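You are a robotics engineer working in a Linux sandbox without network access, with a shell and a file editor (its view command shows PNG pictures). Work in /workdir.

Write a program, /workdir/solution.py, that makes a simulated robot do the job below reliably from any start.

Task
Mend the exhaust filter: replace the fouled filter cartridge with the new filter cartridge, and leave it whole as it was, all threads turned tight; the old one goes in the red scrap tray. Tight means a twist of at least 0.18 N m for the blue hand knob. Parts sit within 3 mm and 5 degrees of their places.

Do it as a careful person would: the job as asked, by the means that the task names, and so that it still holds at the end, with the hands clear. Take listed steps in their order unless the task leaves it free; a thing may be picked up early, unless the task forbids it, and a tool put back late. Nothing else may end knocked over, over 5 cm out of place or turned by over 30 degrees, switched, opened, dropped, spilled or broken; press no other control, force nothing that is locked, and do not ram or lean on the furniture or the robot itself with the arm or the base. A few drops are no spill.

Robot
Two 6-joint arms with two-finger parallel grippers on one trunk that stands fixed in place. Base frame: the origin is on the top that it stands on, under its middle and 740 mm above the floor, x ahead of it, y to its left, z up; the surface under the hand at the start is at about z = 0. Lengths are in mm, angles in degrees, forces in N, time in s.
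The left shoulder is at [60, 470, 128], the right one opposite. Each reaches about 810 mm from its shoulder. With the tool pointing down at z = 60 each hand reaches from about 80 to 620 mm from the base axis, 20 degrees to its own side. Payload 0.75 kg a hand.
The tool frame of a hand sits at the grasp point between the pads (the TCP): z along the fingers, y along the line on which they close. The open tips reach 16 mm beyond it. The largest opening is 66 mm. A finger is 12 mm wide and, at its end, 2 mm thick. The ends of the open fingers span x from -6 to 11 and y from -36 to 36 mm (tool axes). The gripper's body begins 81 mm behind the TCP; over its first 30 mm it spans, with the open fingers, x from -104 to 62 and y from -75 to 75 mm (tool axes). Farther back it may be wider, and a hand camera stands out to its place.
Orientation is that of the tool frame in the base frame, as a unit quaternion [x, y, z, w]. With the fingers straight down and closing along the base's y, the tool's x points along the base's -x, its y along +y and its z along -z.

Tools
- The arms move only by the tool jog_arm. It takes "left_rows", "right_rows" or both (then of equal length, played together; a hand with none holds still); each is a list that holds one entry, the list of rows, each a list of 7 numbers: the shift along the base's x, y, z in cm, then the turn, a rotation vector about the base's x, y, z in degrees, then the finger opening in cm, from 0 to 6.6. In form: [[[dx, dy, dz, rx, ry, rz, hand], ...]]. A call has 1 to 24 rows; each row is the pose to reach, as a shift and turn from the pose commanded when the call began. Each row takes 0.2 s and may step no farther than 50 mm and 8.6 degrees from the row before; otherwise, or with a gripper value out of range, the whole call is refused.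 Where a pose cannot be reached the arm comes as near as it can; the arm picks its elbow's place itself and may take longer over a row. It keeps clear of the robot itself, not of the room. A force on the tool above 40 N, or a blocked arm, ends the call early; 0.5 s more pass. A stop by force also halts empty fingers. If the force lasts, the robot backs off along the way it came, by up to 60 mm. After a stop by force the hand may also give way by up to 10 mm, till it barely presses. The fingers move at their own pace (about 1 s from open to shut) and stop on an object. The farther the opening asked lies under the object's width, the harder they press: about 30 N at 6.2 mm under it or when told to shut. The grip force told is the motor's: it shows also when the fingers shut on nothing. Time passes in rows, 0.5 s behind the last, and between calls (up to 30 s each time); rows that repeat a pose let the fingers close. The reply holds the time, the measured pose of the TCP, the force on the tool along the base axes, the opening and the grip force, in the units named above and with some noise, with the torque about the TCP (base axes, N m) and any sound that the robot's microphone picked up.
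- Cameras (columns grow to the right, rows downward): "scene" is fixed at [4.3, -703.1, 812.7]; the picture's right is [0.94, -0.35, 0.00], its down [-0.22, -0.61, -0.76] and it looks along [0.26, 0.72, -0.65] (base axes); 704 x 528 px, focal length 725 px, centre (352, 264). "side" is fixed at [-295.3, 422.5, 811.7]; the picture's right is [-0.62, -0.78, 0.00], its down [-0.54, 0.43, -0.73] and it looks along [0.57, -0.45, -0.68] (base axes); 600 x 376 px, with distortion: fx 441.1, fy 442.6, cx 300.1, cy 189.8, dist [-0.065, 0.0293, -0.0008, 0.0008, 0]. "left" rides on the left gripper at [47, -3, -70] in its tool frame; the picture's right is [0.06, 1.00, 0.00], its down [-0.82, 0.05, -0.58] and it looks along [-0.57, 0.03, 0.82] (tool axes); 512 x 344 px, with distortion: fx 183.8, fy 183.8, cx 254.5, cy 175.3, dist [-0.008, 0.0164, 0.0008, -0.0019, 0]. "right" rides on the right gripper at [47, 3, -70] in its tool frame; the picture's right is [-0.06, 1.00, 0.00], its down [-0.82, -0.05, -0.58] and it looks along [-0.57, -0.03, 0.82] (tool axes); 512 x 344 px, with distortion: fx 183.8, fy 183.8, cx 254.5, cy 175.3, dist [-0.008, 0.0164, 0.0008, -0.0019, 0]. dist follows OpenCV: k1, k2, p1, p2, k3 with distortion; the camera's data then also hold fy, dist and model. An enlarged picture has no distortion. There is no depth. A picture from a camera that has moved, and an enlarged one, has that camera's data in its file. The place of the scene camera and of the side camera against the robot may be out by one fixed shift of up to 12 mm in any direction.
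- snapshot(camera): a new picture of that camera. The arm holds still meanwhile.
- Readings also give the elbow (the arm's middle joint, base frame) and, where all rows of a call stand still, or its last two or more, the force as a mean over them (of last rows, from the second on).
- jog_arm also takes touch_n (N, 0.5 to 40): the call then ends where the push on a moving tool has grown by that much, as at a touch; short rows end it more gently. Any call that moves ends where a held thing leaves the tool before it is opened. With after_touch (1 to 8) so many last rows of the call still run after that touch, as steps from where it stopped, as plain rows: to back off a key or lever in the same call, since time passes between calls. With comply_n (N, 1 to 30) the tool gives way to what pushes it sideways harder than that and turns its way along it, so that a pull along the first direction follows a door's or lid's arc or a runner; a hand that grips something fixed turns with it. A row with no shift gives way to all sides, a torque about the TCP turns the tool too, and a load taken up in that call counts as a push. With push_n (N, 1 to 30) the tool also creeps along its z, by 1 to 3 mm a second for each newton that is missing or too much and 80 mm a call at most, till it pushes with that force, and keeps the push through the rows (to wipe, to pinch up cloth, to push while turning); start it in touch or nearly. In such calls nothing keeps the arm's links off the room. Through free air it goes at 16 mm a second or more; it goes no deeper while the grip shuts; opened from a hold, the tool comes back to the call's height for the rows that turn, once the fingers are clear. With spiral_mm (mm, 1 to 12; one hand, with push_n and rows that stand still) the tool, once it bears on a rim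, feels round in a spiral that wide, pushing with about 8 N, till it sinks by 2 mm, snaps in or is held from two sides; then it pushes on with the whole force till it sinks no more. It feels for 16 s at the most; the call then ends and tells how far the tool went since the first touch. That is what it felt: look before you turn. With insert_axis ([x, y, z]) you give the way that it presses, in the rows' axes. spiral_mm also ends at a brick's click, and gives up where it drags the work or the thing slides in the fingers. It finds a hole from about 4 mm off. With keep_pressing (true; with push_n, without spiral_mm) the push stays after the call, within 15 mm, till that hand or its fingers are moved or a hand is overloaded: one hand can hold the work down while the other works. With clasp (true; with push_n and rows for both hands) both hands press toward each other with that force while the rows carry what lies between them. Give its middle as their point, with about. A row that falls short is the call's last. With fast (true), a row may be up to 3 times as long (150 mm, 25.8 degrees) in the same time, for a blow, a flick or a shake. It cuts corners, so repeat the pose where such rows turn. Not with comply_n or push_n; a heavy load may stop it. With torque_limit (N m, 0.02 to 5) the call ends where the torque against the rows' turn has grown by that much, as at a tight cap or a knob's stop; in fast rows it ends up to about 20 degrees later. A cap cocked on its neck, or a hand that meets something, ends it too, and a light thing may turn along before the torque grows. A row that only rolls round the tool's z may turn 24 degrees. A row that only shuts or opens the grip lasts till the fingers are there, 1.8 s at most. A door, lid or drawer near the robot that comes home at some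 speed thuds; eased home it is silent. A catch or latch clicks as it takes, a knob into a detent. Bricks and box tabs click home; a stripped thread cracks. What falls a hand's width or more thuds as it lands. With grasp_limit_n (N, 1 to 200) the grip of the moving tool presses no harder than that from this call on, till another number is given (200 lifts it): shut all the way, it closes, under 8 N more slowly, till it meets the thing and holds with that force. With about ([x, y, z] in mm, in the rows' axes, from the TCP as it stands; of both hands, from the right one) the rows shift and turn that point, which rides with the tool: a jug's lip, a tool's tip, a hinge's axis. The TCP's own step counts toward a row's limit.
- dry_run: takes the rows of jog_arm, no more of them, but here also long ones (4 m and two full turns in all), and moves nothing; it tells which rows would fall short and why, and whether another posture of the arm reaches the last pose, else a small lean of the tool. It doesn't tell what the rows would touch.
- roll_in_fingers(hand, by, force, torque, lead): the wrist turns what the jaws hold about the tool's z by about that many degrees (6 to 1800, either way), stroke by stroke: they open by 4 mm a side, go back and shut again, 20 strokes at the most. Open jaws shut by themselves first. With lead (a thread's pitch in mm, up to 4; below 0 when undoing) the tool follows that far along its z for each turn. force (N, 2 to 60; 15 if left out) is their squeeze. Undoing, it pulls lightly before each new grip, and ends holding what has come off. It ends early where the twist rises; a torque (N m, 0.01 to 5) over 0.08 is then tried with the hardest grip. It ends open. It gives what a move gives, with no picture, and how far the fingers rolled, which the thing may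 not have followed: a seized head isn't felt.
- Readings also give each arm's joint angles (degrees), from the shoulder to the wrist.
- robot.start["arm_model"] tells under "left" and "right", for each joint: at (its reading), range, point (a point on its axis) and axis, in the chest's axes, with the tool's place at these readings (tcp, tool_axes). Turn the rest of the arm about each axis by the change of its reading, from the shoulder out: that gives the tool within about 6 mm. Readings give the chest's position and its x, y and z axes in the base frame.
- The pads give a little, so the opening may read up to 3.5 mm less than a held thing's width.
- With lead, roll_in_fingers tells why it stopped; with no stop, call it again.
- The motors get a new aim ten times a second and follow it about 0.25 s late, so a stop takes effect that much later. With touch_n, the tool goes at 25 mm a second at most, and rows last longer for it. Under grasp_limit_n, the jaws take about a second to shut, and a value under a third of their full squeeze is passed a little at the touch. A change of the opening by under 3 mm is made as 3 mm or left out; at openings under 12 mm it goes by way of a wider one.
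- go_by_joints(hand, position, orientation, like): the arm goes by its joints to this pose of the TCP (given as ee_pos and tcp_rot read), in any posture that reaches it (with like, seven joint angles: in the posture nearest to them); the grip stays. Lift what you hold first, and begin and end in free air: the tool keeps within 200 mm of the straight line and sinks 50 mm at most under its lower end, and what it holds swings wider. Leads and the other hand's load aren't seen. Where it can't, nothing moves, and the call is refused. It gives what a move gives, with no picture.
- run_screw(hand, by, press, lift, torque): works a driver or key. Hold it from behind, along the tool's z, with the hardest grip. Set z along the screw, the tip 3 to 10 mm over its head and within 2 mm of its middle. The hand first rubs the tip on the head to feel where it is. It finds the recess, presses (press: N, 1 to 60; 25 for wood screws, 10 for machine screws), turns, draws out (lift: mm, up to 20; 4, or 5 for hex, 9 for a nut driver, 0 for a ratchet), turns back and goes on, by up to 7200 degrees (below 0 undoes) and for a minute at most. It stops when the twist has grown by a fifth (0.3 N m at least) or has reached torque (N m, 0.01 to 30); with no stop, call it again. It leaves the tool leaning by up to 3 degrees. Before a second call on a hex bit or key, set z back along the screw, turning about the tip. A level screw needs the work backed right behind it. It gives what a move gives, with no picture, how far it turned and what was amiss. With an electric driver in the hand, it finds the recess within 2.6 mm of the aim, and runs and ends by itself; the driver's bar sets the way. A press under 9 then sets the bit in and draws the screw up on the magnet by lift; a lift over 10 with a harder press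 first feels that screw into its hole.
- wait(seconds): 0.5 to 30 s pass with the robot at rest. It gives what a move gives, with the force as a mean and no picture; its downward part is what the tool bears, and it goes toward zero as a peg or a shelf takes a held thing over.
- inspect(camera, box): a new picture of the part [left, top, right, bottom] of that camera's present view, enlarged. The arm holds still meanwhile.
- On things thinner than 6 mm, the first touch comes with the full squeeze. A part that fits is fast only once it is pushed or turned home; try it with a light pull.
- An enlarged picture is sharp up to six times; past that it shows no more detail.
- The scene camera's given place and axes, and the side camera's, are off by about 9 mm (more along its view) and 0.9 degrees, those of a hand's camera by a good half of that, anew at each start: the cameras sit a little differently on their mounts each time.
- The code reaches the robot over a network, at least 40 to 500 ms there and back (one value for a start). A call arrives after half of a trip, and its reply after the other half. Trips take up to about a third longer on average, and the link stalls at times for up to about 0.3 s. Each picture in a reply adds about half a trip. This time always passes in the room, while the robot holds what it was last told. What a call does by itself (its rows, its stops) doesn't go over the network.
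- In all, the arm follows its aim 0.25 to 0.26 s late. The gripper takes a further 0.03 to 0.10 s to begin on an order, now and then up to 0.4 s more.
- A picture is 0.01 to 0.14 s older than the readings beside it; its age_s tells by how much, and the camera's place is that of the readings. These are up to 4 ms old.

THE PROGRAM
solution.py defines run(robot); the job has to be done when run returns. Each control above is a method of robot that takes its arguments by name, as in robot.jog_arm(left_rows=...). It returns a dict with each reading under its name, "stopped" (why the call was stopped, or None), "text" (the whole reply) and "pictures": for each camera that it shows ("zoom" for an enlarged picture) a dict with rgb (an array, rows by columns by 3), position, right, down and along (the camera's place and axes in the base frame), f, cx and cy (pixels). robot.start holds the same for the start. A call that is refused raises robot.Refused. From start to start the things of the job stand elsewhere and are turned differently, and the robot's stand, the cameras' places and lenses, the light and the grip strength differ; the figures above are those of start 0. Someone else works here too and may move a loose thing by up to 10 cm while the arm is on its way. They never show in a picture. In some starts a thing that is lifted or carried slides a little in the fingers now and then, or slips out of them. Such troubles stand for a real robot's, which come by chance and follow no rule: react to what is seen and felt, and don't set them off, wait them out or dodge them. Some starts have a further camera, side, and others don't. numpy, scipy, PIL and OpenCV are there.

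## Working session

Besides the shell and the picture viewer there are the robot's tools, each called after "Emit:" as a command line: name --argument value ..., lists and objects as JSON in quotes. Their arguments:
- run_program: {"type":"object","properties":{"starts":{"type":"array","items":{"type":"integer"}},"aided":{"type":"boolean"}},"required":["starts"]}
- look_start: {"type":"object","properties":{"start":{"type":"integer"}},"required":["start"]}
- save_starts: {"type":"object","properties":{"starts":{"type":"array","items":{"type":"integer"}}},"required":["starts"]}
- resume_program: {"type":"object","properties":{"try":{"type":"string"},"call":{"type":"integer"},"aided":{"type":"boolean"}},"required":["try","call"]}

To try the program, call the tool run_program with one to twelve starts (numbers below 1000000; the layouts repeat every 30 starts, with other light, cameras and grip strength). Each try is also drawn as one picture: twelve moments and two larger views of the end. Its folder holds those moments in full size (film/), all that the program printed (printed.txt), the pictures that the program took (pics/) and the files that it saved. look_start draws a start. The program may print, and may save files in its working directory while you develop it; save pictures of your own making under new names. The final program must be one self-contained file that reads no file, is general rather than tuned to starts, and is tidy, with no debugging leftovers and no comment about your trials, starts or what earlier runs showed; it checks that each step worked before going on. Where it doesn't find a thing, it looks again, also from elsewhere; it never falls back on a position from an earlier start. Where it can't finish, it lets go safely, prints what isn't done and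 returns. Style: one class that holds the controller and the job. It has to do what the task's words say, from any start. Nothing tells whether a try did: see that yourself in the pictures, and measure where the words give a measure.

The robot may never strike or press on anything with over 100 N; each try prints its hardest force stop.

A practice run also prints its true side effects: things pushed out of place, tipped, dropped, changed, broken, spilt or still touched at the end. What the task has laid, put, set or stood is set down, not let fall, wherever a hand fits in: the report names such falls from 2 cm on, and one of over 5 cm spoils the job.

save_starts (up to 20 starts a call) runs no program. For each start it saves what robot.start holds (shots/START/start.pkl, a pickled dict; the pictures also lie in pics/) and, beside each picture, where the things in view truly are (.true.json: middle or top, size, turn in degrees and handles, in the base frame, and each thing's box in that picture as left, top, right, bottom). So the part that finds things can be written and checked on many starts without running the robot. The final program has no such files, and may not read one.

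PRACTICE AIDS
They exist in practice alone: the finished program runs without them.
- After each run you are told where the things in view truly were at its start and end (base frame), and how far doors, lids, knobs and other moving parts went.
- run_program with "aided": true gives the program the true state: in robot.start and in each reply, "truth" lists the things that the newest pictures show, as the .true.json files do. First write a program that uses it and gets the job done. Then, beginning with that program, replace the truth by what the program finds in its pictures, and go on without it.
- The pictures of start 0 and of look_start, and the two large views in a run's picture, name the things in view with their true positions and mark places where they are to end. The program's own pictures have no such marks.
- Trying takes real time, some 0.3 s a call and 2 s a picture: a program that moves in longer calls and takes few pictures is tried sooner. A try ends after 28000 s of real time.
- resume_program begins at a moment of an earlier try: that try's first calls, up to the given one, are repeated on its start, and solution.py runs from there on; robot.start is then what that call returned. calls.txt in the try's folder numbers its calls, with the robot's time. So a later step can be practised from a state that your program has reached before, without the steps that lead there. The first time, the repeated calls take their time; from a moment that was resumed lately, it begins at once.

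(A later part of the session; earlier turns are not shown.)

View /workdir/v/scenes0.png

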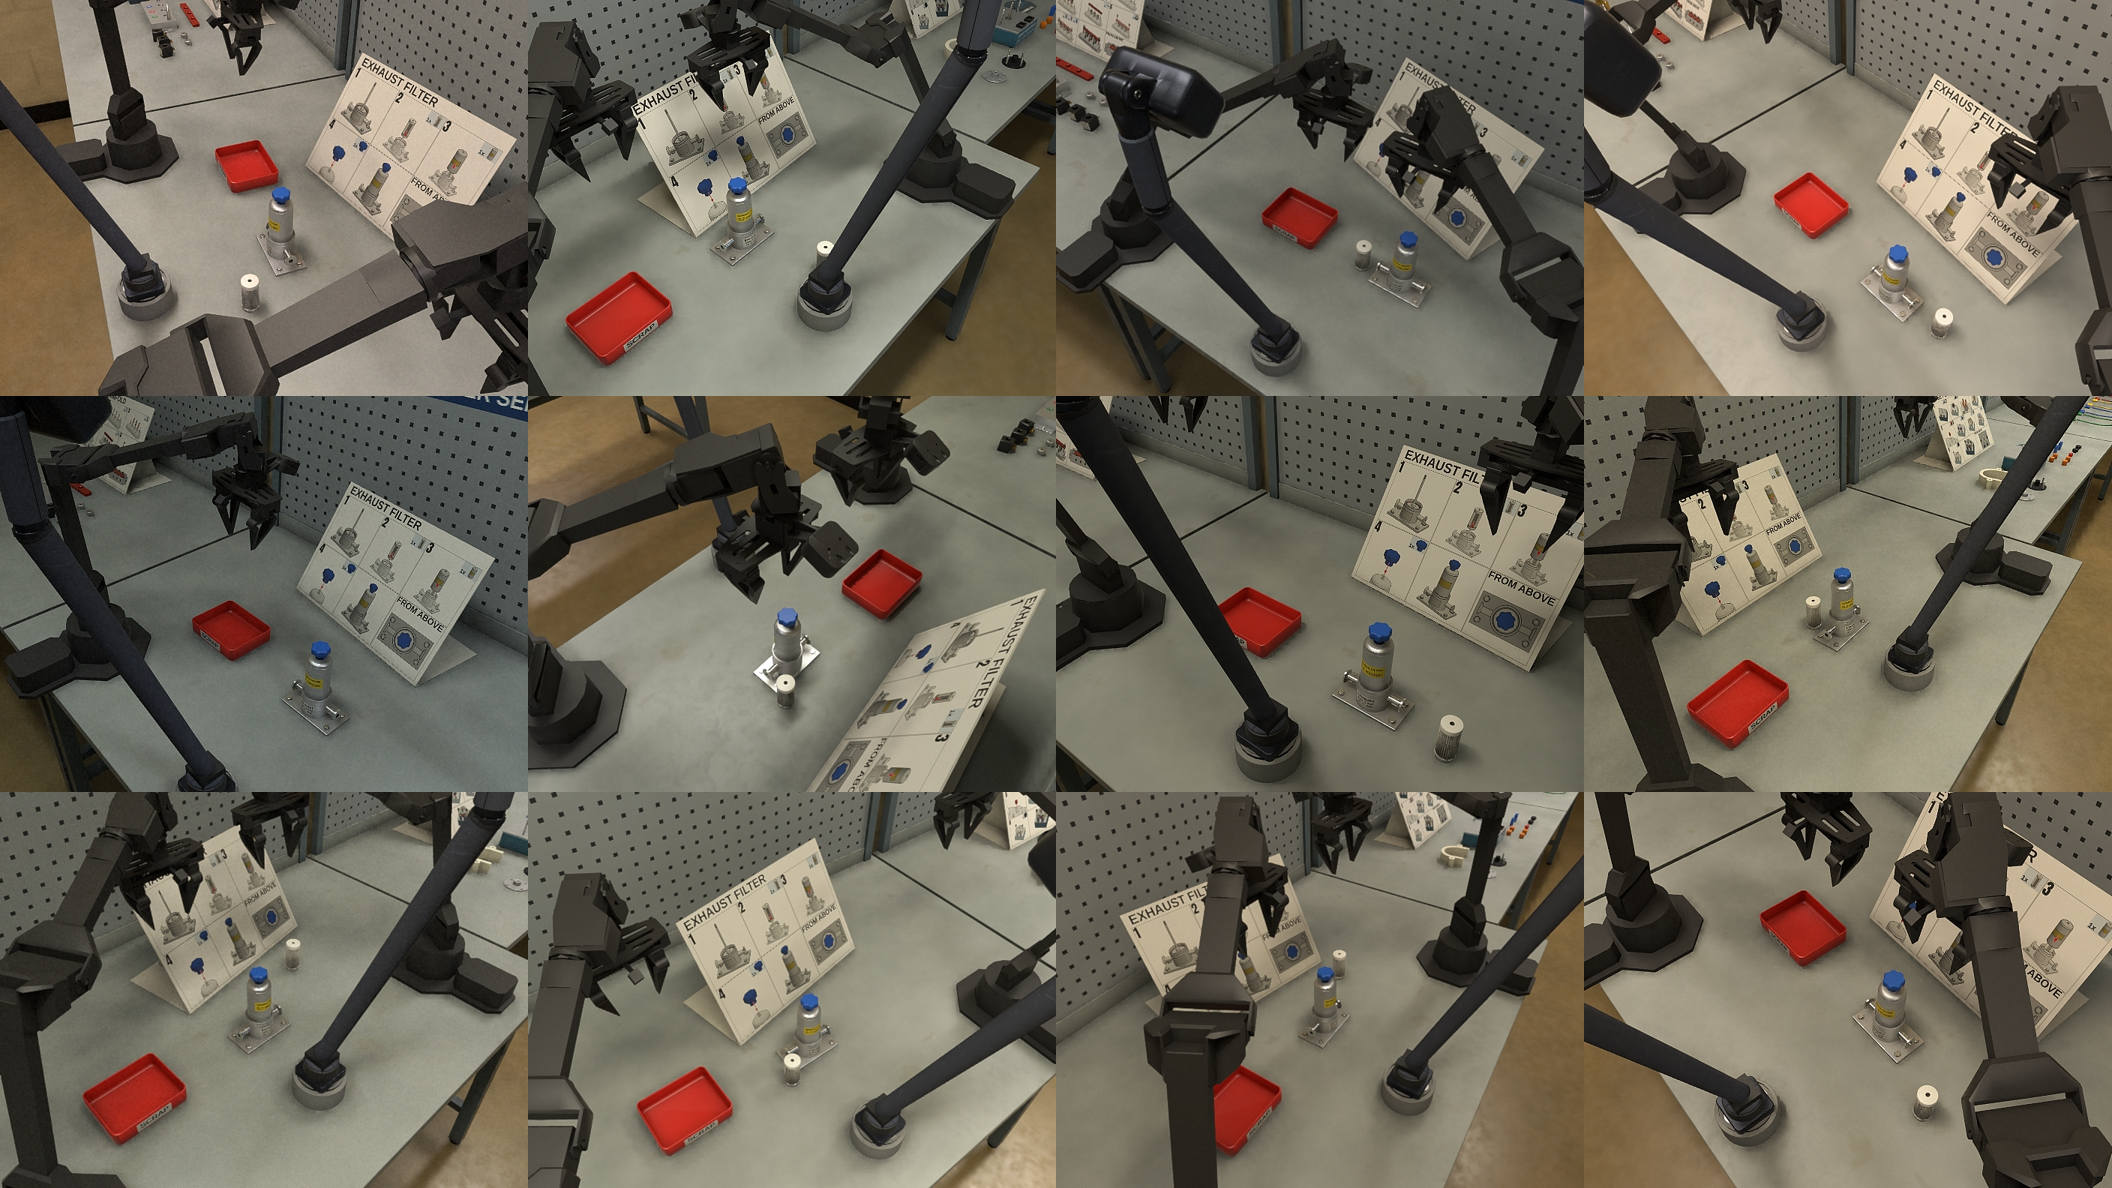

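```bash
cd /workdir; cat > solution.py <<'E'
import numpy as np
def run(robot):
    r=robot.inspect(camera='scene',box=[380,50,704,360])
    print(r['text']); print({k:v for k,v in r['pictures']['zoom'].items() if k!='rgb'}, r['pictures']['zoom']['rgb'].shape)
    r=robot.inspect(camera='scene',box=[400,50,560,220])
    r=robot.inspect(camera='scene',box=[360,280,500,450])
    r=robot.inspect(camera='scene',box=[480,410,570,500])
    r=robot.snapshot(camera='left')
    print(r['text'])
    print([m for m in dir(robot) if not m.startswith('_')])
E
```

```text
(no output)
```

Emit:
run_program --starts '[6]' --aided true

```text
start 6: the program ran to its end; ended at 0 s after 5 calls; force stops 0; side effects: none; picture: runs/004_start6/film.png
truly, at the start (base frame, mm): new filter cartridge middle [161.0, -214.0, 37.0], turned -103.0 degrees; steel filter dome middle [185.0, -70.0, 92.0], turned -90.0 degrees; blue hand knob middle [185.0, -70.0, 150.0], turned -90.0 degrees; scrap top [205.0, 215.0, 4.0], turned -90.0 degrees; filter leaflet middle [529.0, -61.0, 133.0], turned -97.0 degrees; red scrap tray middle [205.0, 215.0, 18.0], turned -90.0 degrees
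truly, at the end (base frame, mm): new filter cartridge middle [161.0, -214.0, 37.0], turned -103.0 degrees; steel filter dome middle [185.0, -70.0, 92.0], turned -90.0 degrees; blue hand knob middle [185.0, -70.0, 150.0], turned -90.0 degrees; scrap top [205.0, 215.0, 4.0], turned -90.0 degrees; filter leaflet middle [529.0, -61.0, 133.0], turned -97.0 degrees; red scrap tray middle [205.0, 215.0, 18.0], turned -90.0 degrees
1.70 times; it has an f, cx and cy of its own
{'position': array([-357.3, -356.6,  704.2]), 'right': array([ 0.5983, -0.8013,  0.    ]), 'down': array([-0.4828, -0.3605, -0.7981]), 'along': array([ 0.6395,  0.4775, -0.6025]), 'f': 1199.9, 'cx': 104.5, 'cy': 364.5, 'age_s': 0.036} (528, 704, 3)
taken
['Refused', 'start']
```

```bash
cd /workdir; ls -R runs/004_start6; cat runs/004_start6/printed.txt runs/004_start6/calls.txt
```

```text
runs/004_start6:
calls.txt
film
film.png
pics
printed.txt
solution.py

runs/004_start6/film:
00_0s.png
01_0s.png
02_0s.png
03_0s.png
04_0s.png
05_0s.png
06_0s.png
07_0s.png
08_0s.png
09_0s.png
10_0s.png
11_0s.png

runs/004_start6/pics:
000_left.json
000_left.png
000_right.json
000_right.png
000_scene.json
000_scene.png
000_side.json
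000_side.png
001_zoom.json
001_zoom.png
002_zoom.json
002_zoom.png
003_zoom.json
003_zoom.png
004_zoom.json
004_zoom.png
005_left.json
005_left.png
1.70 times; it has an f, cx and cy of its own
{'position': array([-357.3, -356.6,  704.2]), 'right': array([ 0.5983, -0.8013,  0.    ]), 'down': array([-0.4828, -0.3605, -0.7981]), 'along': array([ 0.6395,  0.4775, -0.6025]), 'f': 1199.9, 'cx': 104.5, 'cy': 364.5, 'age_s': 0.036} (528, 704, 3)
taken
['Refused', 'start']
1 0.1 s inspect
2 0.1 s inspect
3 0.2 s inspect
4 0.3 s inspect
5 0.4 s snapshot
```

View /workdir/runs/004_start6/pics/001_zoom.png

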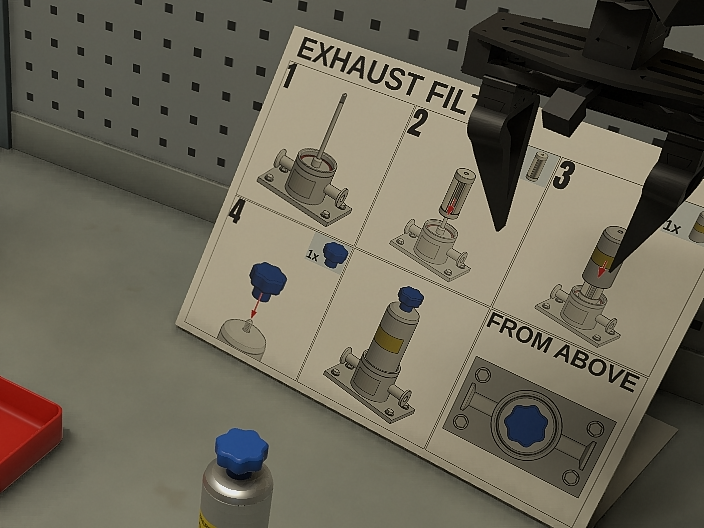

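View /workdir/runs/004_start6/pics/002_zoom.png

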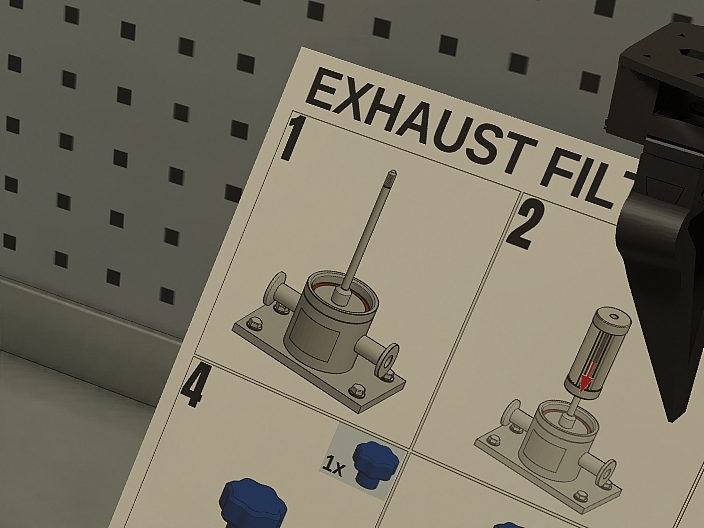

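View /workdir/runs/004_start6/pics/003_zoom.png

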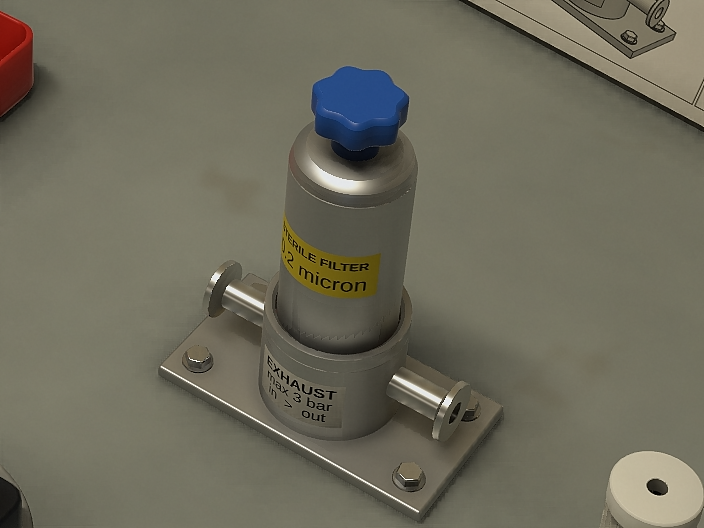

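View /workdir/runs/004_start6/pics/004_zoom.png

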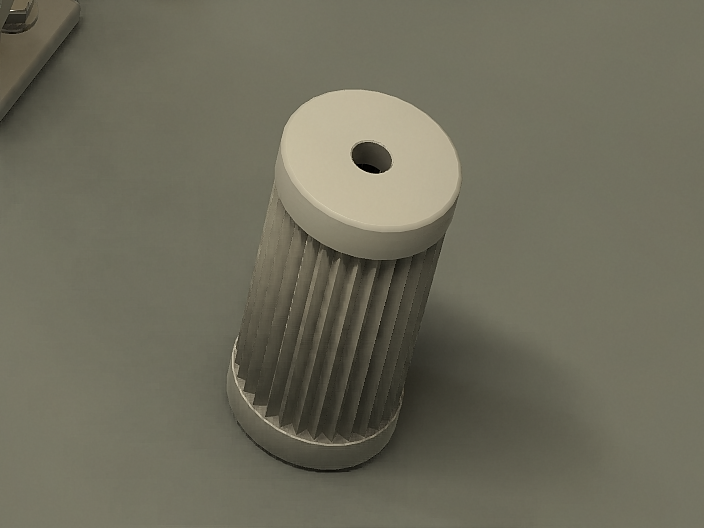

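```bash
cd /workdir; mkdir -p dev; cat > dev/base0.py <<'E'
import numpy as np, pickle, os, time
from scipy.spatial.transform import Rotation as Rot
np.set_printoptions(precision=2,suppress=True,linewidth=160)
def down(yaw=0,tilt=0):
    R0=np.array([[-1,0,0],[0,1,0],[0,0,-1.]])
    return Rot.from_euler('z',yaw,degrees=True).as_matrix()@Rot.from_euler('y',-tilt,degrees=True).as_matrix()@R0
class B:
    def __init__(s,robot):
        s.r=robot; s.last=robot.start; s.grip={'left':6.6,'right':6.6}; s.log=[]; s.truth={}
        s.note('start',robot.start)
    def note(s,name,r):
        if 'left_ee_pos' in r: s.last=r
        for t in r.get('truth',[]) or []:
            s.truth[t['name']]=t
        s.log.append((name,r))
        return r
    def call(s,name,**k):
        return s.note((name,{a:b for a,b in k.items() if 'rows' not in a}),getattr(s.r,name)(**k))
    def pose(s,h):
        return np.array(s.last[h+'_ee_pos']),Rot.from_quat(s.last[h+'_tcp_rot']).as_matrix()
    def rel(s,h,d=(0,0,0),rv=(0,0,0),grip=None,step=30,astep=7,hold=0,**k):
        if grip is not None: s.grip[h]=grip/10
        d=np.array(d,float); rv=np.array(rv,float)
        n=int(max(1,np.ceil(np.linalg.norm(d)/step),np.ceil(np.linalg.norm(rv)/astep)))
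        parts=int(np.ceil(n/(24-hold))); m=int(np.ceil(n/parts))
        for p in range(parts):
            rows=[[*(d/parts*(i+1)/m/10),*(rv/parts*(i+1)/m),s.grip[h]] for i in range(m)]
            rows+= [rows[-1]]*hold
            r=s.call('jog_arm',**{h+'_rows':[[[float(x) for x in w] for w in rows]]},**k)
            if r['stopped']: print('STOP',r['stopped']); break
        return r
    def go(s,h,p,R=None,it=2,**k):
        for i in range(it):
            p0,R0=s.pose(h)
            if R is None: R=R0
            r=s.rel(h,np.array(p)-p0,Rot.from_matrix(R@R0.T).as_rotvec(degrees=True),**k)
            p1,R1=s.pose(h)
            print(' go',h,'err',p1-p,Rot.from_matrix(R1@R.T).as_rotvec(degrees=True),'F',r[h+'_force'],'t',r['t'])
        return r
    def show(s,*names):
        for n,t in s.truth.items():
            if any(k in n for k in names): print('   T',n,t.get('centre'),t.get('yaw'),t.get('tilt'),t.get('size'),t.get('foot_top_z'))
    def save(s):
        pickle.dump(s.log,open('log.pkl','wb'))
E
cat > dev/e1.py <<'E'
def run(robot):
    b=B(robot); print(os.getcwd(),os.listdir('.'),os.path.exists('/workdir/dev'))
    print(robot.start['truth'])
    k=np.array(b.truth['blue hand knob']['centre'])
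    h='right'
    r=b.go(h,k+[0,0,100],down(0),it=3)
    print(r['text']); print(r.keys(), r['pictures'].keys())
    b.call('snapshot',camera=h)
    b.call('inspect',camera=h,box=[170,20,340,134])
    r=b.go(h,k+[0,0,40],down(0),it=3)
    b.call('snapshot',camera=h)
    for d in ([1,0,0],[1,0,0],[1,0,0],[1,0,0],[-1,0,0],[-1,0,0],[-1,0,0],[-1,0,0],[0,2,0],[0,2,0],[0,2,0],[0,-2,0],[0,-2,0],[0,-2,0],[0,0,2],[0,0,2],[0,0,2],[0,0,-2],[0,0,-2],[0,0,-2]):
        r=b.rel(h,d); print(d,r[h+'_ee_pos'],r[h+'_force'],r[h+'_joint angles'],r['t'])
    b.save()
E
cat dev/base0.py dev/e1.py > solution.py
```

```text
(no output)
```

Emit:
run_program --starts '[6]' --aided true

```text
start 6: the program ran to its end; ended at 22 s after 29 calls; force stops 0; side effects: none; picture: runs/005_start6/film.png
truly, at the start (base frame, mm): new filter cartridge middle [161.0, -214.0, 37.0], turned -103.0 degrees; steel filter dome middle [185.0, -70.0, 92.0], turned -90.0 degrees; blue hand knob middle [185.0, -70.0, 150.0], turned -90.0 degrees; scrap top [205.0, 215.0, 4.0], turned -90.0 degrees; filter leaflet middle [529.0, -61.0, 133.0], turned -97.0 degrees; red scrap tray middle [205.0, 215.0, 18.0], turned -90.0 degrees
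truly, at the end (base frame, mm): new filter cartridge middle [161.0, -214.0, 37.0], turned -103.0 degrees; steel filter dome middle [185.0, -70.0, 92.0], turned -90.0 degrees; blue hand knob middle [185.0, -70.0, 150.0], turned -90.0 degrees; scrap top [205.0, 215.0, 4.0], turned -90.0 degrees; red scrap tray middle [205.0, 215.0, 18.0], turned -90.0 degrees; filter leaflet middle [529.0, -61.0, 133.0], turned -97.0 degrees
rist_torque', 'left_gripper_width', 'left_grip_force', 'left_joint angles', 'left_elbow', 'right_ee_pos', 'right_tcp_rot', 'right_force', 'right_wrist_torque', 'right_gripper_width', 'right_grip_force', 'right_joint angles', 'right_elbow', "right joints allow a turn about the tool's z of", 'chest position', 'chest axes', 'truth', 'pictures']) dict_keys([])
 go right err [1.9 0.8 2. ] [-0.11  0.34  0.11] F [2.1, 5.1, 1.7] t 4.8
 go right err [ 1.7  0.3 -1.8] [-0.23  0.34  0.11] F [1.5, 5.5, 2.3] t 5.5
 go right err [ 0.1  0.  -4.4] [-0.46  0.    0.11] F [2.4, 7.6, 1.4] t 6.3
[1, 0, 0] [185.2, -70.0, 185.5] [1.3, 4.8, -0.4] [72.7, 12.1, 0.0, 82.4, -0.1, 85.8, 72.6] 7.1
[1, 0, 0] [186.4, -70.4, 185.2] [1.7, 6.6, 1.3] [72.5, 12.1, 0.0, 82.4, -0.1, 85.8, 72.4] 8.0
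[1, 0, 0] [186.7, -70.5, 185.3] [0.9, 5.3, 1.2] [72.5, 12.1, 0.0, 82.4, -0.1, 85.8, 72.4] 8.8
[1, 0, 0] [187.9, -71.1, 185.7] [0.9, 3.0, -1.5] [72.3, 12.1, 0.0, 82.4, -0.1, 85.8, 72.2] 9.5
[-1, 0, 0] [187.9, -71.1, 185.8] [1.9, 5.1, 0.5] [72.3, 12.1, 0.0, 82.4, -0.1, 85.8, 72.2] 10.3
[-1, 0, 0] [187.9, -71.2, 185.9] [1.8, 5.3, 0.7] [72.3, 12.0, 0.0, 82.4, -0.1, 85.8, 72.3] 11.0
[-1, 0, 0] [187.4, -71.3, 185.2] [2.7, 6.7, 1.0] [72.3, 12.0, 0.0, 82.6, -0.1, 85.7, 72.3] 11.8
[-1, 0, 0] [185.9, -70.8, 185.2] [1.4, 6.0, 1.4] [72.5, 12.0, 0.0, 82.6, -0.1, 85.7, 72.5] 12.5
[0, 2, 0] [185.5, -70.7, 185.3] [1.4, 1.6, -1.3] [72.6, 12.0, 0.0, 82.6, -0.1, 85.7, 72.6] 13.3
[0, 2, 0] [184.9, -69.5, 186.8] [-1.0, -3.8, -1.2] [72.7, 12.0, 0.0, 82.3, -0.1, 85.7, 72.7] 14.0
[0, 2, 0] [185.4, -67.7, 189.2] [-1.8, -6.2, -3.3] [72.7, 12.0, 0.0, 81.9, -0.1, 85.7, 72.7] 14.8
[0, -2, 0] [185.1, -67.5, 189.2] [-0.3, -0.7, 0.0] [72.8, 12.0, 0.0, 81.9, -0.1, 85.7, 72.8] 15.5
[0, -2, 0] [184.6, -68.7, 187.7] [2.3, 6.4, 1.7] [72.8, 12.0, 0.0, 82.2, -0.1, 85.7, 72.8] 16.3
[0, -2, 0] [184.4, -69.6, 186.5] [2.2, 7.8, 1.7] [72.8, 12.0, 0.0, 82.4, -0.1, 85.7, 72.8] 17.0
[0, 0, 2] [184.4, -69.7, 186.5] [1.6, 7.7, -0.3] [72.8, 11.9, 0.0, 82.4, -0.1, 85.7, 72.8] 17.8
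[0, 0, 2] [184.1, -70.9, 187.3] [1.2, 5.7, 0.3] [72.8, 11.8, 0.0, 82.5, -0.1, 85.9, 72.8] 18.5
[0, 0, 2] [183.9, -71.7, 187.6] [0.7, 0.0, -3.7] [72.8, 11.8, 0.0, 82.4, -0.1, 86.3, 72.8] 19.3
[0, 0, -2] [183.8, -71.8, 188.1] [1.8, 3.8, 0.9] [72.8, 11.8, 0.0, 82.4, -0.1, 86.4, 72.8] 20.0
[0, 0, -2] [184.3, -70.3, 188.2] [2.1, 7.1, 1.0] [72.8, 11.8, 0.0, 82.4, -0.1, 85.9, 72.8] 20.8
[0, 0, -2] [184.2, -70.6, 186.2] [1.7, 6.2, 1.1] [72.8, 11.8, 0.0, 82.8, -0.1, 85.6, 72.8] 21.5
```

```bash
cd /workdir; ls runs/005_start6 runs/005_start6/pics; head -c 5000 runs/005_start6/printed.txt
```

```text
runs/005_start6:
calls.txt
film
film.png
log.pkl
pics
printed.txt
solution.py

runs/005_start6/pics:
000_left.json
000_left.png
000_right.json
000_right.png
000_scene.json
000_scene.png
000_side.json
000_side.png
004_right.json
004_right.png
005_zoom.json
005_zoom.png
010_right.json
010_right.png
/workdir/runs/005_start6 ['.link', 'solution.py', 'printed.txt', 'pics'] True
[{'name': 'new filter cartridge', 'centre': [161.0, -214.0, 37.0], 'size': [33.0, 33.0, 74.0], 'yaw': -103.0, 'tilt': 0, 'foot_top_z': [0.0, 74.0]}, {'name': 'steel filter dome', 'centre': [185.0, -70.0, 92.0], 'size': [48.0, 48.0, 92.0], 'yaw': -90.0, 'tilt': 0, 'foot_top_z': [46.0, 138.0]}, {'name': 'blue hand knob', 'centre': [185.0, -70.0, 150.0], 'size': [36.0, 36.0, 25.0], 'yaw': -90.0, 'tilt': 0, 'foot_top_z': [138.0, 163.0]}, {'name': 'scrap', 'top': [205.0, 215.0, 4.0], 'size': [144.0, 114.0], 'yaw': -90.0}, {'name': 'filter leaflet', 'centre': [529.0, -61.0, 133.0], 'size': [420.0, 193.0, 265.0], 'yaw': -97.0, 'tilt': 0, 'foot_top_z': [0.0, 265.0]}, {'name': 'red scrap tray', 'centre': [205.0, 215.0, 18.0], 'size': [150.0, 120.0, 35.0], 'yaw': -90.0, 'tilt': 0, 'foot_top_z': [0.0, 35.0]}]
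 go right err [-4.2 -2.5 -2.6] [-0.46  0.    0.  ] F [-1.8, -5.8, -2.4] t 2.0
 go right err [-0.2  0.4 -0.3] [ 0.   -0.23  0.  ] F [-1.7, -4.9, -1.7] t 2.7
 go right err [0.  1.1 0.7] [ 0.23 -0.34  0.  ] F [-1.9, -5.1, -4.0] t 3.5
t: 3.5
left_ee_pos: [300.7, 469.7, 331.5]
left_tcp_rot: [-0.001, 1.0, 0.0, -0.005]
left_force: [-0.9, 0.6, 0.3]
left_wrist_torque: [0.04, 0.03, 0.0]
left_gripper_width: 66.1
left_grip_force: 0.0
left_joint angles: [0.1, -18.7, 0.0, 89.3, 0.0, 110.1, 0.2]
left_elbow: [19.9, 470.1, 431.0]
right_ee_pos: [185.0, -68.9, 250.7]
right_tcp_rot: [0.0, 1.0, 0.002, 0.003]
right_force: [-1.9, -5.1, -4.0]
right_wrist_torque: [0.1, 0.02, 0.01]
right_gripper_width: 66.1
right_grip_force: 0.1
right_joint angles: [72.8, 12.3, 0.0, 69.7, -0.1, 97.7, 72.7]
right_elbow: [96.0, -354.1, 409.0]
right joints allow a turn about the tool's z of: [100.0, -240.0]
chest position: [0.1, -0.0, 128.0]
chest axes: [[1.0, 0.0, 0.0], [0.0, 1.0, 0.0], [0.0, 0.0, 1.0]]
dict_keys(['stopped', 'text', 't', 'left_ee_pos', 'left_tcp_rot', 'left_force', 'left_wrist_torque', 'left_gripper_width', 'left_grip_force', 'left_joint angles', 'left_elbow', 'right_ee_pos', 'right_tcp_rot', 'right_force', 'right_wrist_torque', 'right_gripper_width', 'right_grip_force', 'right_joint angles', 'right_elbow', "right joints allow a turn about the tool's z of", 'chest position', 'chest axes', 'truth', 'pictures']) dict_keys([])
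 go right err [1.9 0.8 2. ] [-0.11  0.34  0.11] F [2.1, 5.1, 1.7] t 4.8
 go right err [ 1.7  0.3 -1.8] [-0.23  0.34  0.11] F [1.5, 5.5, 2.3] t 5.5
 go right err [ 0.1  0.  -4.4] [-0.46  0.    0.11] F [2.4, 7.6, 1.4] t 6.3
[1, 0, 0] [185.2, -70.0, 185.5] [1.3, 4.8, -0.4] [72.7, 12.1, 0.0, 82.4, -0.1, 85.8, 72.6] 7.1
[1, 0, 0] [186.4, -70.4, 185.2] [1.7, 6.6, 1.3] [72.5, 12.1, 0.0, 82.4, -0.1, 85.8, 72.4] 8.0
[1, 0, 0] [186.7, -70.5, 185.3] [0.9, 5.3, 1.2] [72.5, 12.1, 0.0, 82.4, -0.1, 85.8, 72.4] 8.8
[1, 0, 0] [187.9, -71.1, 185.7] [0.9, 3.0, -1.5] [72.3, 12.1, 0.0, 82.4, -0.1, 85.8, 72.2] 9.5
[-1, 0, 0] [187.9, -71.1, 185.8] [1.9, 5.1, 0.5] [72.3, 12.1, 0.0, 82.4, -0.1, 85.8, 72.2] 10.3
[-1, 0, 0] [187.9, -71.2, 185.9] [1.8, 5.3, 0.7] [72.3, 12.0, 0.0, 82.4, -0.1, 85.8, 72.3] 11.0
[-1, 0, 0] [187.4, -71.3, 185.2] [2.7, 6.7, 1.0] [72.3, 12.0, 0.0, 82.6, -0.1, 85.7, 72.3] 11.8
[-1, 0, 0] [185.9, -70.8, 185.2] [1.4, 6.0, 1.4] [72.5, 12.0, 0.0, 82.6, -0.1, 85.7, 72.5] 12.5
[0, 2, 0] [185.5, -70.7, 185.3] [1.4, 1.6, -1.3] [72.6, 12.0, 0.0, 82.6, -0.1, 85.7, 72.6] 13.3
[0, 2, 0] [184.9, -69.5, 186.8] [-1.0, -3.8, -1.2] [72.7, 12.0, 0.0, 82.3, -0.1, 85.7, 72.7] 14.0
[0, 2, 0] [185.4, -67.7, 189.2] [-1.8, -6.2, -3.3] [72.7, 12.0, 0.0, 81.9, -0.1, 85.7, 72.7] 14.8
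[0, -2, 0] [185.1, -67.5, 189.2] [-0.3, -0.7, 0.0] [72.8, 12.0, 0.0, 81.9, -0.1, 85.7, 72.8] 15.5
[0, -2, 0] [184.6, -68.7, 187.7] [2.3, 6.4, 1.7] [72.8, 12.0, 0.0, 82.2, -0.1, 85.7, 72.8] 16.3
[0, -2, 0] [184.4, -69.6, 186.5] [2.2, 7.8, 1.7] [72.8, 12.0, 0.0, 82.4, -0.1, 85.7, 72.8] 17.0
[0, 0, 2] [184.4, -69.7, 186.5] [1.6, 7.7, -0.3] [72.8, 11.9, 0.0, 82.4, -0.1, 85.7, 72.8] 17.8
[0, 0, 2] [184.1, -70.9, 187.3] [1.2, 5.7, 0.3] [72.8, 11.8, 0.0, 82.5, -0.1, 85.9, 72.8] 18.5
[0, 0, 2] [183.9, -71.7, 187.6] [0.7, 0.0, -3.7] [72.8, 11.8, 0.0, 82.4, -0.1, 86.3, 72.8] 19.3
[0, 0, -2] [183.8, -71.8, 188.1] [1.8, 3.8, 0.9] [72.8, 11.8, 0.0, 82.4, -0.1, 86.4, 72.8] 20.0
[0, 0, -2] [184.3, -70.3, 188.2] [2.1, 7.1, 1.0] [72.8, 11.8, 0.0, 82.4, -0.1, 85.9, 72.8] 20.8
[0, 0, -2] [184.2, -70.6, 186.2] [1.7, 6.2, 1.1] [72.8, 11.8, 0.0, 82.8, -0.1, 85.6, 72.8] 21.5
```

View /workdir/runs/005_start6/film.png

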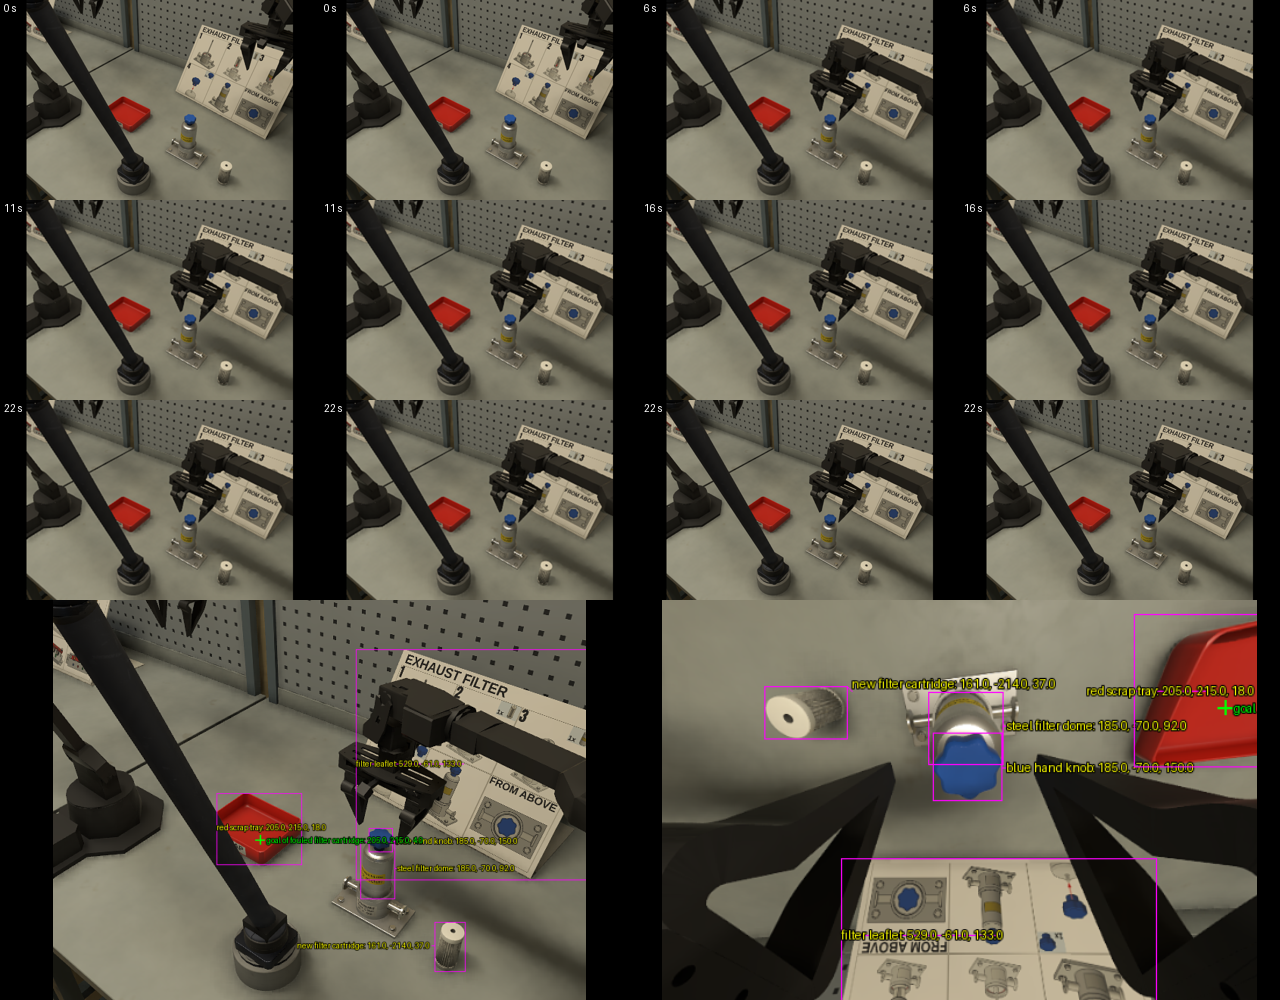

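```bash
cd /workdir; cat > dev/mont.py <<'E'
import sys
from PIL import Image, ImageDraw
def mont(files,out,cols=2,w=None,labels=None):
    ims=[Image.open(f).convert('RGB') if isinstance(f,str) else Image.fromarray(f) for f in files]
    if w: ims=[i.resize((w,int(i.height*w/i.width)),Image.LANCZOS) for i in ims]
    W=max(i.width for i in ims);H=max(i.height for i in ims)
    M=Image.new('RGB',(W*min(cols,len(ims)),H*((len(ims)+cols-1)//cols)))
    for k,i in enumerate(ims):
        l=labels[k] if labels else (files[k].replace('runs/','').replace('pics/','') if isinstance(files[k],str) else str(k))
        ImageDraw.Draw(i).text((3,3),l,fill=(255,255,0))
        M.paste(i,((k%cols)*W,(k//cols)*H))
    M.save(out)
if __name__=='__main__':
    mont(sys.argv[4:],sys.argv[1],int(sys.argv[2]),int(sys.argv[3]) or None)
E
python3 dev/mont.py v/a.png 2 0 runs/005_start6/pics/{004_right,005_zoom,010_right}.png; cat runs/005_start6/pics/00[45]*.json
```

```text
{"position": [137.9, -66.3, 320.4], "right": [0.0595, 0.9982, 0.0039], "down": [0.8144, -0.0508, 0.5782], "along": [0.5773, -0.0312, -0.8159], "f": 183.8, "cx": 254.5, "cy": 175.3, "fy": 183.8, "dist": [-0.008, 0.0164, 0.0008, -0.0019, 0], "model": "radial", "age_s": 0.027}{"position": [137.9, -66.3, 320.4], "right": [0.0595, 0.9982, 0.004], "down": [0.8143, -0.0508, 0.5782], "along": [0.5774, -0.0312, -0.8159], "f": 552.6, "cx": 253.7, "cy": 468.2, "age_s": 0.041}
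```

View /workdir/v/a.png

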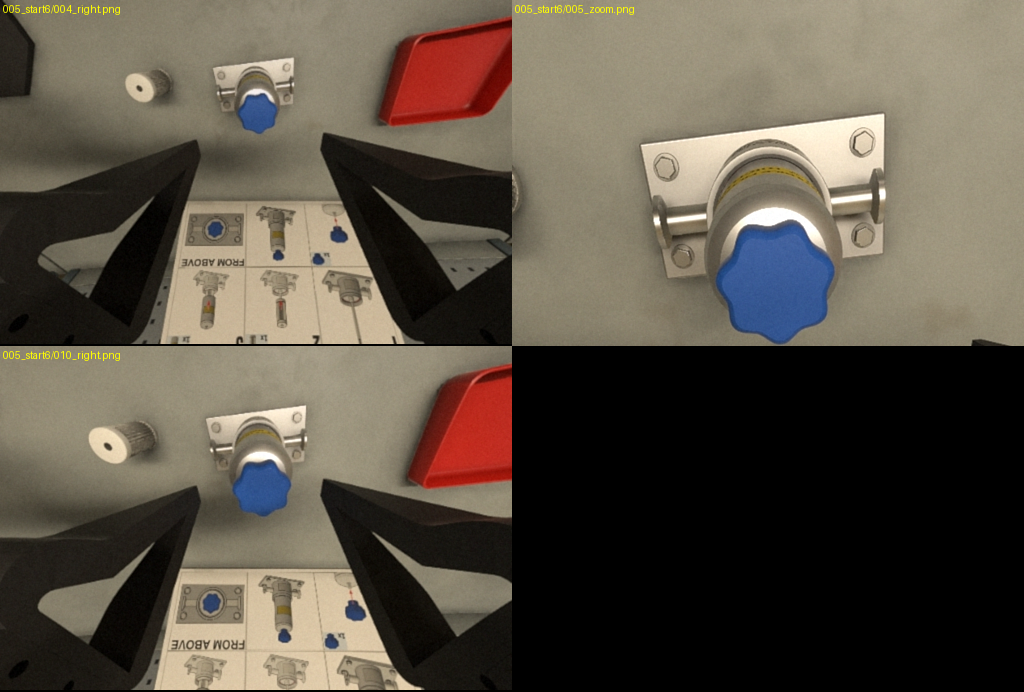

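```bash
cd /workdir; cat >> dev/base0.py <<'E'
import cv2
def proj(c,P):
    P=np.atleast_2d(np.array(P,float))-np.array(c['position'])
    x=P@np.array(c['right']);y=P@np.array(c['down']);z=P@np.array(c['along'])
    x=x/z;y=y/z
    if 'dist' in c:
        k1,k2,p1,p2,k3=c['dist'];r2=x*x+y*y;g=1+k1*r2+k2*r2*r2+k3*r2**3
        x,y=x*g+2*p1*x*y+p2*(r2+2*x*x),y*g+p1*(r2+2*y*y)+2*p2*x*y
    return np.c_[c['cx']+c['f']*x,c['cy']+c.get('fy',c['f'])*y]
def ray(c,uv):
    uv=np.atleast_2d(np.array(uv,float))
    K=np.array([[c['f'],0,c['cx']],[0,c.get('fy',c['f']),c['cy']],[0,0,1]])
    n=cv2.undistortPoints(uv[:,None],K,np.array(c.get('dist',[0]*5),float))[:,0]
    return n[:,:1]*np.array(c['right'])+n[:,1:]*np.array(c['down'])+np.array(c['along'])
def onz(c,uv,z):
    d=ray(c,uv);p=np.array(c['position'])
    return p+d*((z-p[2])/d[:,2:])
def blue(rgb):
    a=rgb.astype(float); m=((a[...,2]>1.5*a[...,0])&(a[...,2]>1.2*a[...,1])&(a[...,2]>40)).astype(np.uint8)
    return m
def lookR(p,t,up=(0,0,1)):
    z=np.array(t,float)-p; z/=np.linalg.norm(z)
    x=-np.array(up,float); x=x-z*(x@z); x/=np.linalg.norm(x)
    return np.c_[x,np.cross(z,x),z]
def zoom(b,cam,P,size,c=None):
    if c is None: c=b.call('snapshot',camera=cam)['pictures'][cam] if cam in('left','right') else b.r.start['pictures'][cam]
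    u=proj(c,P)[0]; H,W=c['rgb'].shape[:2]
    hh=c['f']*size/2/((np.array(P)-c['position'])@c['along']); hw=hh*W/H
    box=[int(max(0,u[0]-hw)),int(max(0,u[1]-hh)),int(min(W,u[0]+hw)),int(min(H,u[1]+hh))]
    return b.call('inspect',camera=cam,box=box)['pictures']['zoom']
def knob_fix(b,h,k):
    c=b.call('snapshot',camera=h)['pictures'][h]
    n,l,st,ce=cv2.connectedComponentsWithStats(blue(c['rgb']))
    u=proj(c,k)[0]
    i=min([i for i in range(1,n) if st[i,4]>300],key=lambda i:np.linalg.norm(ce[i]-u))
    ys,xs=np.nonzero(l==i); P=onz(c,np.c_[xs,ys]+.5,k[2])
    hull=cv2.minEnclosingCircle(P[:,:2].astype(np.float32))
    print('knob seen',hull)
    return np.array([*hull[0],k[2]]),hull[1]
E
cat > dev/e2.py <<'E'
def run(robot):
    b=B(robot)
    k=np.array(b.truth['blue hand knob']['centre']); F=np.array([k[0],k[1],0])
    h='right'
    b.go('left',F+[0,260,200],down(0),it=1)
    p=F+[0,150,130]
    b.go('left',p,Rot.from_euler('z',-90,degrees=True).as_matrix()@down(0,50),it=2)
    b.go(h,k+[0,0,100],down(0),it=1)
    b.go(h,k+[0,0,40],down(0),it=2)
    q,r=knob_fix(b,h,F+[0,0,158])
    b.call('snapshot',camera='left')
    b.go(h,[q[0],q[1],160],down(0),it=2)
    b.call('snapshot',camera=h)
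    zoom(b,'left',k,100); zoom(b,'scene',k,120)
    r=b.rel(h,grip=0,grasp_limit_n=20); print(r['text'])
    b.call('snapshot',camera=h)
    zoom(b,'left',k,100); zoom(b,'scene',k,120)
    for i in range(4):
        r=b.call('roll_in_fingers',hand=h,by=-1800,force=30,lead=-1); print(r['text'])
        zoom(b,'left',k,100); b.show('knob')
        if r[h+'_grip_force']>5: break
    b.save()
E
cat dev/base0.py dev/e2.py > solution.py
```

```text
(no output)
```

Emit:
run_program --starts '[6]' --aided true

```text
start 6: the program ran to its end; ended at 300 s after 31 calls; force stops 0; side effects: none; picture: runs/006_start6/film.png
truly, at the start (base frame, mm): new filter cartridge middle [161.0, -214.0, 37.0], turned -103.0 degrees; steel filter dome middle [185.0, -70.0, 92.0], turned -90.0 degrees; blue hand knob middle [185.0, -70.0, 150.0], turned -90.0 degrees; scrap top [205.0, 215.0, 4.0], turned -90.0 degrees; filter leaflet middle [529.0, -61.0, 133.0], turned -97.0 degrees; red scrap tray middle [205.0, 215.0, 18.0], turned -90.0 degrees
truly, at the end (base frame, mm): new filter cartridge middle [161.0, -214.0, 37.0], turned -103.0 degrees; steel filter dome middle [185.0, -70.0, 92.0], turned -90.0 degrees; blue hand knob middle [185.0, -70.0, 156.0], turned 136.0 degrees; scrap top [205.0, 215.0, 4.0], turned -90.0 degrees; red scrap tray middle [205.0, 215.0, 18.0], turned -90.0 degrees; filter leaflet middle [529.0, -61.0, 133.0], turned -97.0 degrees
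left_wrist_torque: [-0.02, 0.0, 0.01]
left_gripper_width: 66.1
left_grip_force: 0.1
left_joint angles: [62.0, -6.4, 0.0, 132.7, 71.4, 22.6, -88.1]
left_elbow: [72.0, 446.9, 432.9]
right_ee_pos: [188.6, -68.2, 163.2]
right_tcp_rot: [0.915, 0.404, 0.005, 0.006]
right_force: [1.7, 3.1, 1.7]
right_mean force: [0.73, 2.69, 1.52]
right_wrist_torque: [-0.03, 0.05, 0.0]
right_gripper_width: 66.1
right_grip_force: 0.0
right_joint angles: [72.7, 13.0, 0.0, 85.5, -0.9, 81.6, -154.9]
right_elbow: [97.0, -350.0, 407.0]
chest position: [0.1, -0.0, 128.0]
chest axes: [[1.0, 0.0, 0.0], [0.0, 1.0, 0.0], [0.0, 0.0, 1.0]]
fingers rolled: -550.0
strokes: 4
   T blue hand knob [185.0, -70.0, 154.0] 145.0 0 [36.0, 36.0, 25.0] [141.0, 166.0]
t: 228.2
left_ee_pos: [184.3, 81.2, 126.1]
left_tcp_rot: [0.637, 0.645, -0.302, 0.294]
left_force: [0.6, -0.4, -0.1]
left_mean force: [-0.03, -0.2, -0.06]
left_wrist_torque: [0.01, -0.01, -0.01]
left_gripper_width: 66.1
left_grip_force: 0.1
left_joint angles: [62.0, -6.4, 0.0, 132.7, 71.4, 22.6, -88.2]
left_elbow: [72.0, 446.9, 432.9]
right_ee_pos: [186.1, -70.8, 171.7]
right_tcp_rot: [0.889, 0.459, 0.004, 0.012]
right_force: [-0.1, 0.1, 0.6]
right_mean force: [0.27, -0.06, 0.17]
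right_wrist_torque: [-0.03, 0.07, 0.0]
right_gripper_width: 66.1
right_grip_force: 0.0
right_joint angles: [73.1, 12.5, 0.0, 84.5, -1.3, 83.5, -161.5]
right_elbow: [96.1, -352.1, 408.0]
chest position: [0.1, -0.0, 128.0]
chest axes: [[1.0, 0.0, 0.0], [0.0, 1.0, 0.0], [0.0, 0.0, 1.0]]
fingers rolled: -361.0
strokes: 4
   T blue hand knob [185.0, -70.0, 155.0] 147.0 0 [36.0, 36.0, 25.0] [142.0, 167.0]
t: 300.1
left_ee_pos: [184.3, 81.2, 126.1]
left_tcp_rot: [0.638, 0.645, -0.302, 0.294]
left_force: [0.8, -0.6, 0.1]
left_mean force: [0.02, 0.01, -0.01]
left_wrist_torque: [-0.01, 0.01, 0.02]
left_gripper_width: 66.1
left_grip_force: 0.0
left_joint angles: [62.0, -6.4, 0.0, 132.7, 71.4, 22.6, -88.2]
left_elbow: [72.0, 446.9, 432.9]
right_ee_pos: [188.8, -66.3, 172.2]
right_tcp_rot: [0.825, 0.564, 0.01, 0.017]
right_force: [0.6, 1.6, 0.0]
right_mean force: [0.07, 0.31, 0.45]
right_wrist_torque: [0.01, 0.05, -0.01]
right_gripper_width: 66.1
right_grip_force: 0.1
right_joint angles: [73.4, 13.3, 0.0, 83.4, -2.3, 83.7, -175.1]
right_elbow: [96.1, -349.0, 406.1]
chest position: [0.1, -0.0, 128.0]
chest axes: [[1.0, 0.0, 0.0], [0.0, 1.0, 0.0], [0.0, 0.0, 1.0]]
fingers rolled: -351.0
strokes: 4
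   T blue hand knob [185.0, -70.0, 156.0] 136.0 0 [36.0, 36.0, 25.0] [143.0, 168.0]
```

```bash
cd /workdir; grep -v -E "^(left_|chest|right_elbow)" runs/006_start6/printed.txt | head -70; ls runs/006_start6/pics/*.png | xargs -n1 basename | tr '\n' ' '; python3 dev/mont.py v/a.png 3 520 $(ls runs/006_start6/pics/*.png | tail -n +5 | head -12)
```

```text
 go left err [-2.1  4.  -2.4] [ 0.92  0.   -0.23] F [-1.8, 3.4, -1.8] t 3.0
 go left err [ 1.  -2.9  3.5] [-0.2   0.28 -0.93] F [-0.1, -0.5, 1.1] t 6.5
 go left err [ 0.3 -0.4 -2.5] [0.17 0.76 0.09] F [2.3, -2.6, 1.2] t 7.3
 go right err [-1.   0.2 -1. ] [-0.34  0.    0.46] F [-2.9, -5.2, -2.2] t 9.2
 go right err [ 0.8  2.4 -1.5] [-0.23  0.    0.  ] F [0.1, 6.1, 1.7] t 10.2
 go right err [ 0.2  0.6 -4.8] [-0.34  0.11 -0.11] F [2.5, 8.0, 1.1] t 10.9
knob seen ((185.44857788085938, -65.79932403564453), 17.577959060668945)
 go right err [ 0.35 -2.2   9.3 ] [ 0.57 -0.23 -0.11] F [0.5, 3.0, 2.3] t 11.8
 go right err [ 0.25 -2.1   2.7 ] [ 0.8  -0.34 -0.11] F [-0.1, 0.9, 1.8] t 12.6
t: 15.0
right_ee_pos: [185.7, -68.7, 160.6]
right_tcp_rot: [0.0, 1.0, 0.003, 0.002]
right_force: [-0.9, -4.4, 2.4]
right_mean force: [-0.48, -2.26, 2.21]
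right_wrist_torque: [0.23, -0.06, 0.0]
right_gripper_width: 34.6
right_grip_force: 17.4
right_joint angles: [72.6, 12.5, 0.0, 86.7, 0.0, 80.4, 72.6]
right joints allow a turn about the tool's z of: [100.0, -240.0]
t: 78.5
right_ee_pos: [187.5, -69.4, 160.8]
right_tcp_rot: [0.945, 0.328, 0.002, 0.003]
right_force: [0.4, -0.3, -0.2]
right_mean force: [0.35, 0.76, 0.63]
right_wrist_torque: [-0.05, 0.07, -0.02]
right_gripper_width: 66.1
right_grip_force: 0.2
right_joint angles: [72.5, 12.8, 0.0, 86.2, -0.4, 81.2, -145.7]
fingers rolled: -760.0
strokes: 5
   T blue hand knob [185.0, -70.0, 152.0] -47.0 0 [36.0, 36.0, 25.0] [140.0, 165.0]
t: 149.7
right_ee_pos: [188.6, -68.2, 163.2]
right_tcp_rot: [0.915, 0.404, 0.005, 0.006]
right_force: [1.7, 3.1, 1.7]
right_mean force: [0.73, 2.69, 1.52]
right_wrist_torque: [-0.03, 0.05, 0.0]
right_gripper_width: 66.1
right_grip_force: 0.0
right_joint angles: [72.7, 13.0, 0.0, 85.5, -0.9, 81.6, -154.9]
fingers rolled: -550.0
strokes: 4
   T blue hand knob [185.0, -70.0, 154.0] 145.0 0 [36.0, 36.0, 25.0] [141.0, 166.0]
t: 228.2
right_ee_pos: [186.1, -70.8, 171.7]
right_tcp_rot: [0.889, 0.459, 0.004, 0.012]
right_force: [-0.1, 0.1, 0.6]
right_mean force: [0.27, -0.06, 0.17]
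right_wrist_torque: [-0.03, 0.07, 0.0]
right_gripper_width: 66.1
right_grip_force: 0.0
right_joint angles: [73.1, 12.5, 0.0, 84.5, -1.3, 83.5, -161.5]
fingers rolled: -361.0
strokes: 4
   T blue hand knob [185.0, -70.0, 155.0] 147.0 0 [36.0, 36.0, 25.0] [142.0, 167.0]
t: 300.1
right_ee_pos: [188.8, -66.3, 172.2]
right_tcp_rot: [0.825, 0.564, 0.01, 0.017]
right_force: [0.6, 1.6, 0.0]
right_mean force: [0.07, 0.31, 0.45]
right_wrist_torque: [0.01, 0.05, -0.01]
right_gripper_width: 66.1
right_grip_force: 0.1
right_joint angles: [73.4, 13.3, 0.0, 83.4, -2.3, 83.7, -175.1]
fingers rolled: -351.0
strokes: 4
   T blue hand knob [185.0, -70.0, 156.0] 136.0 0 [36.0, 36.0, 25.0] [143.0, 168.0]
000_left.png 000_right.png 000_scene.png 000_side.png 008_right.png 009_left.png 013_right.png 014_left.png 015_zoom.png 016_zoom.png 018_right.png 019_left.png 020_zoom.png 021_zoom.png 024_left.png 025_zoom.png 028_left.png 029_zoom.png 032_left.png 033_zoom.png 036_left.png 037_zoom.png 
```

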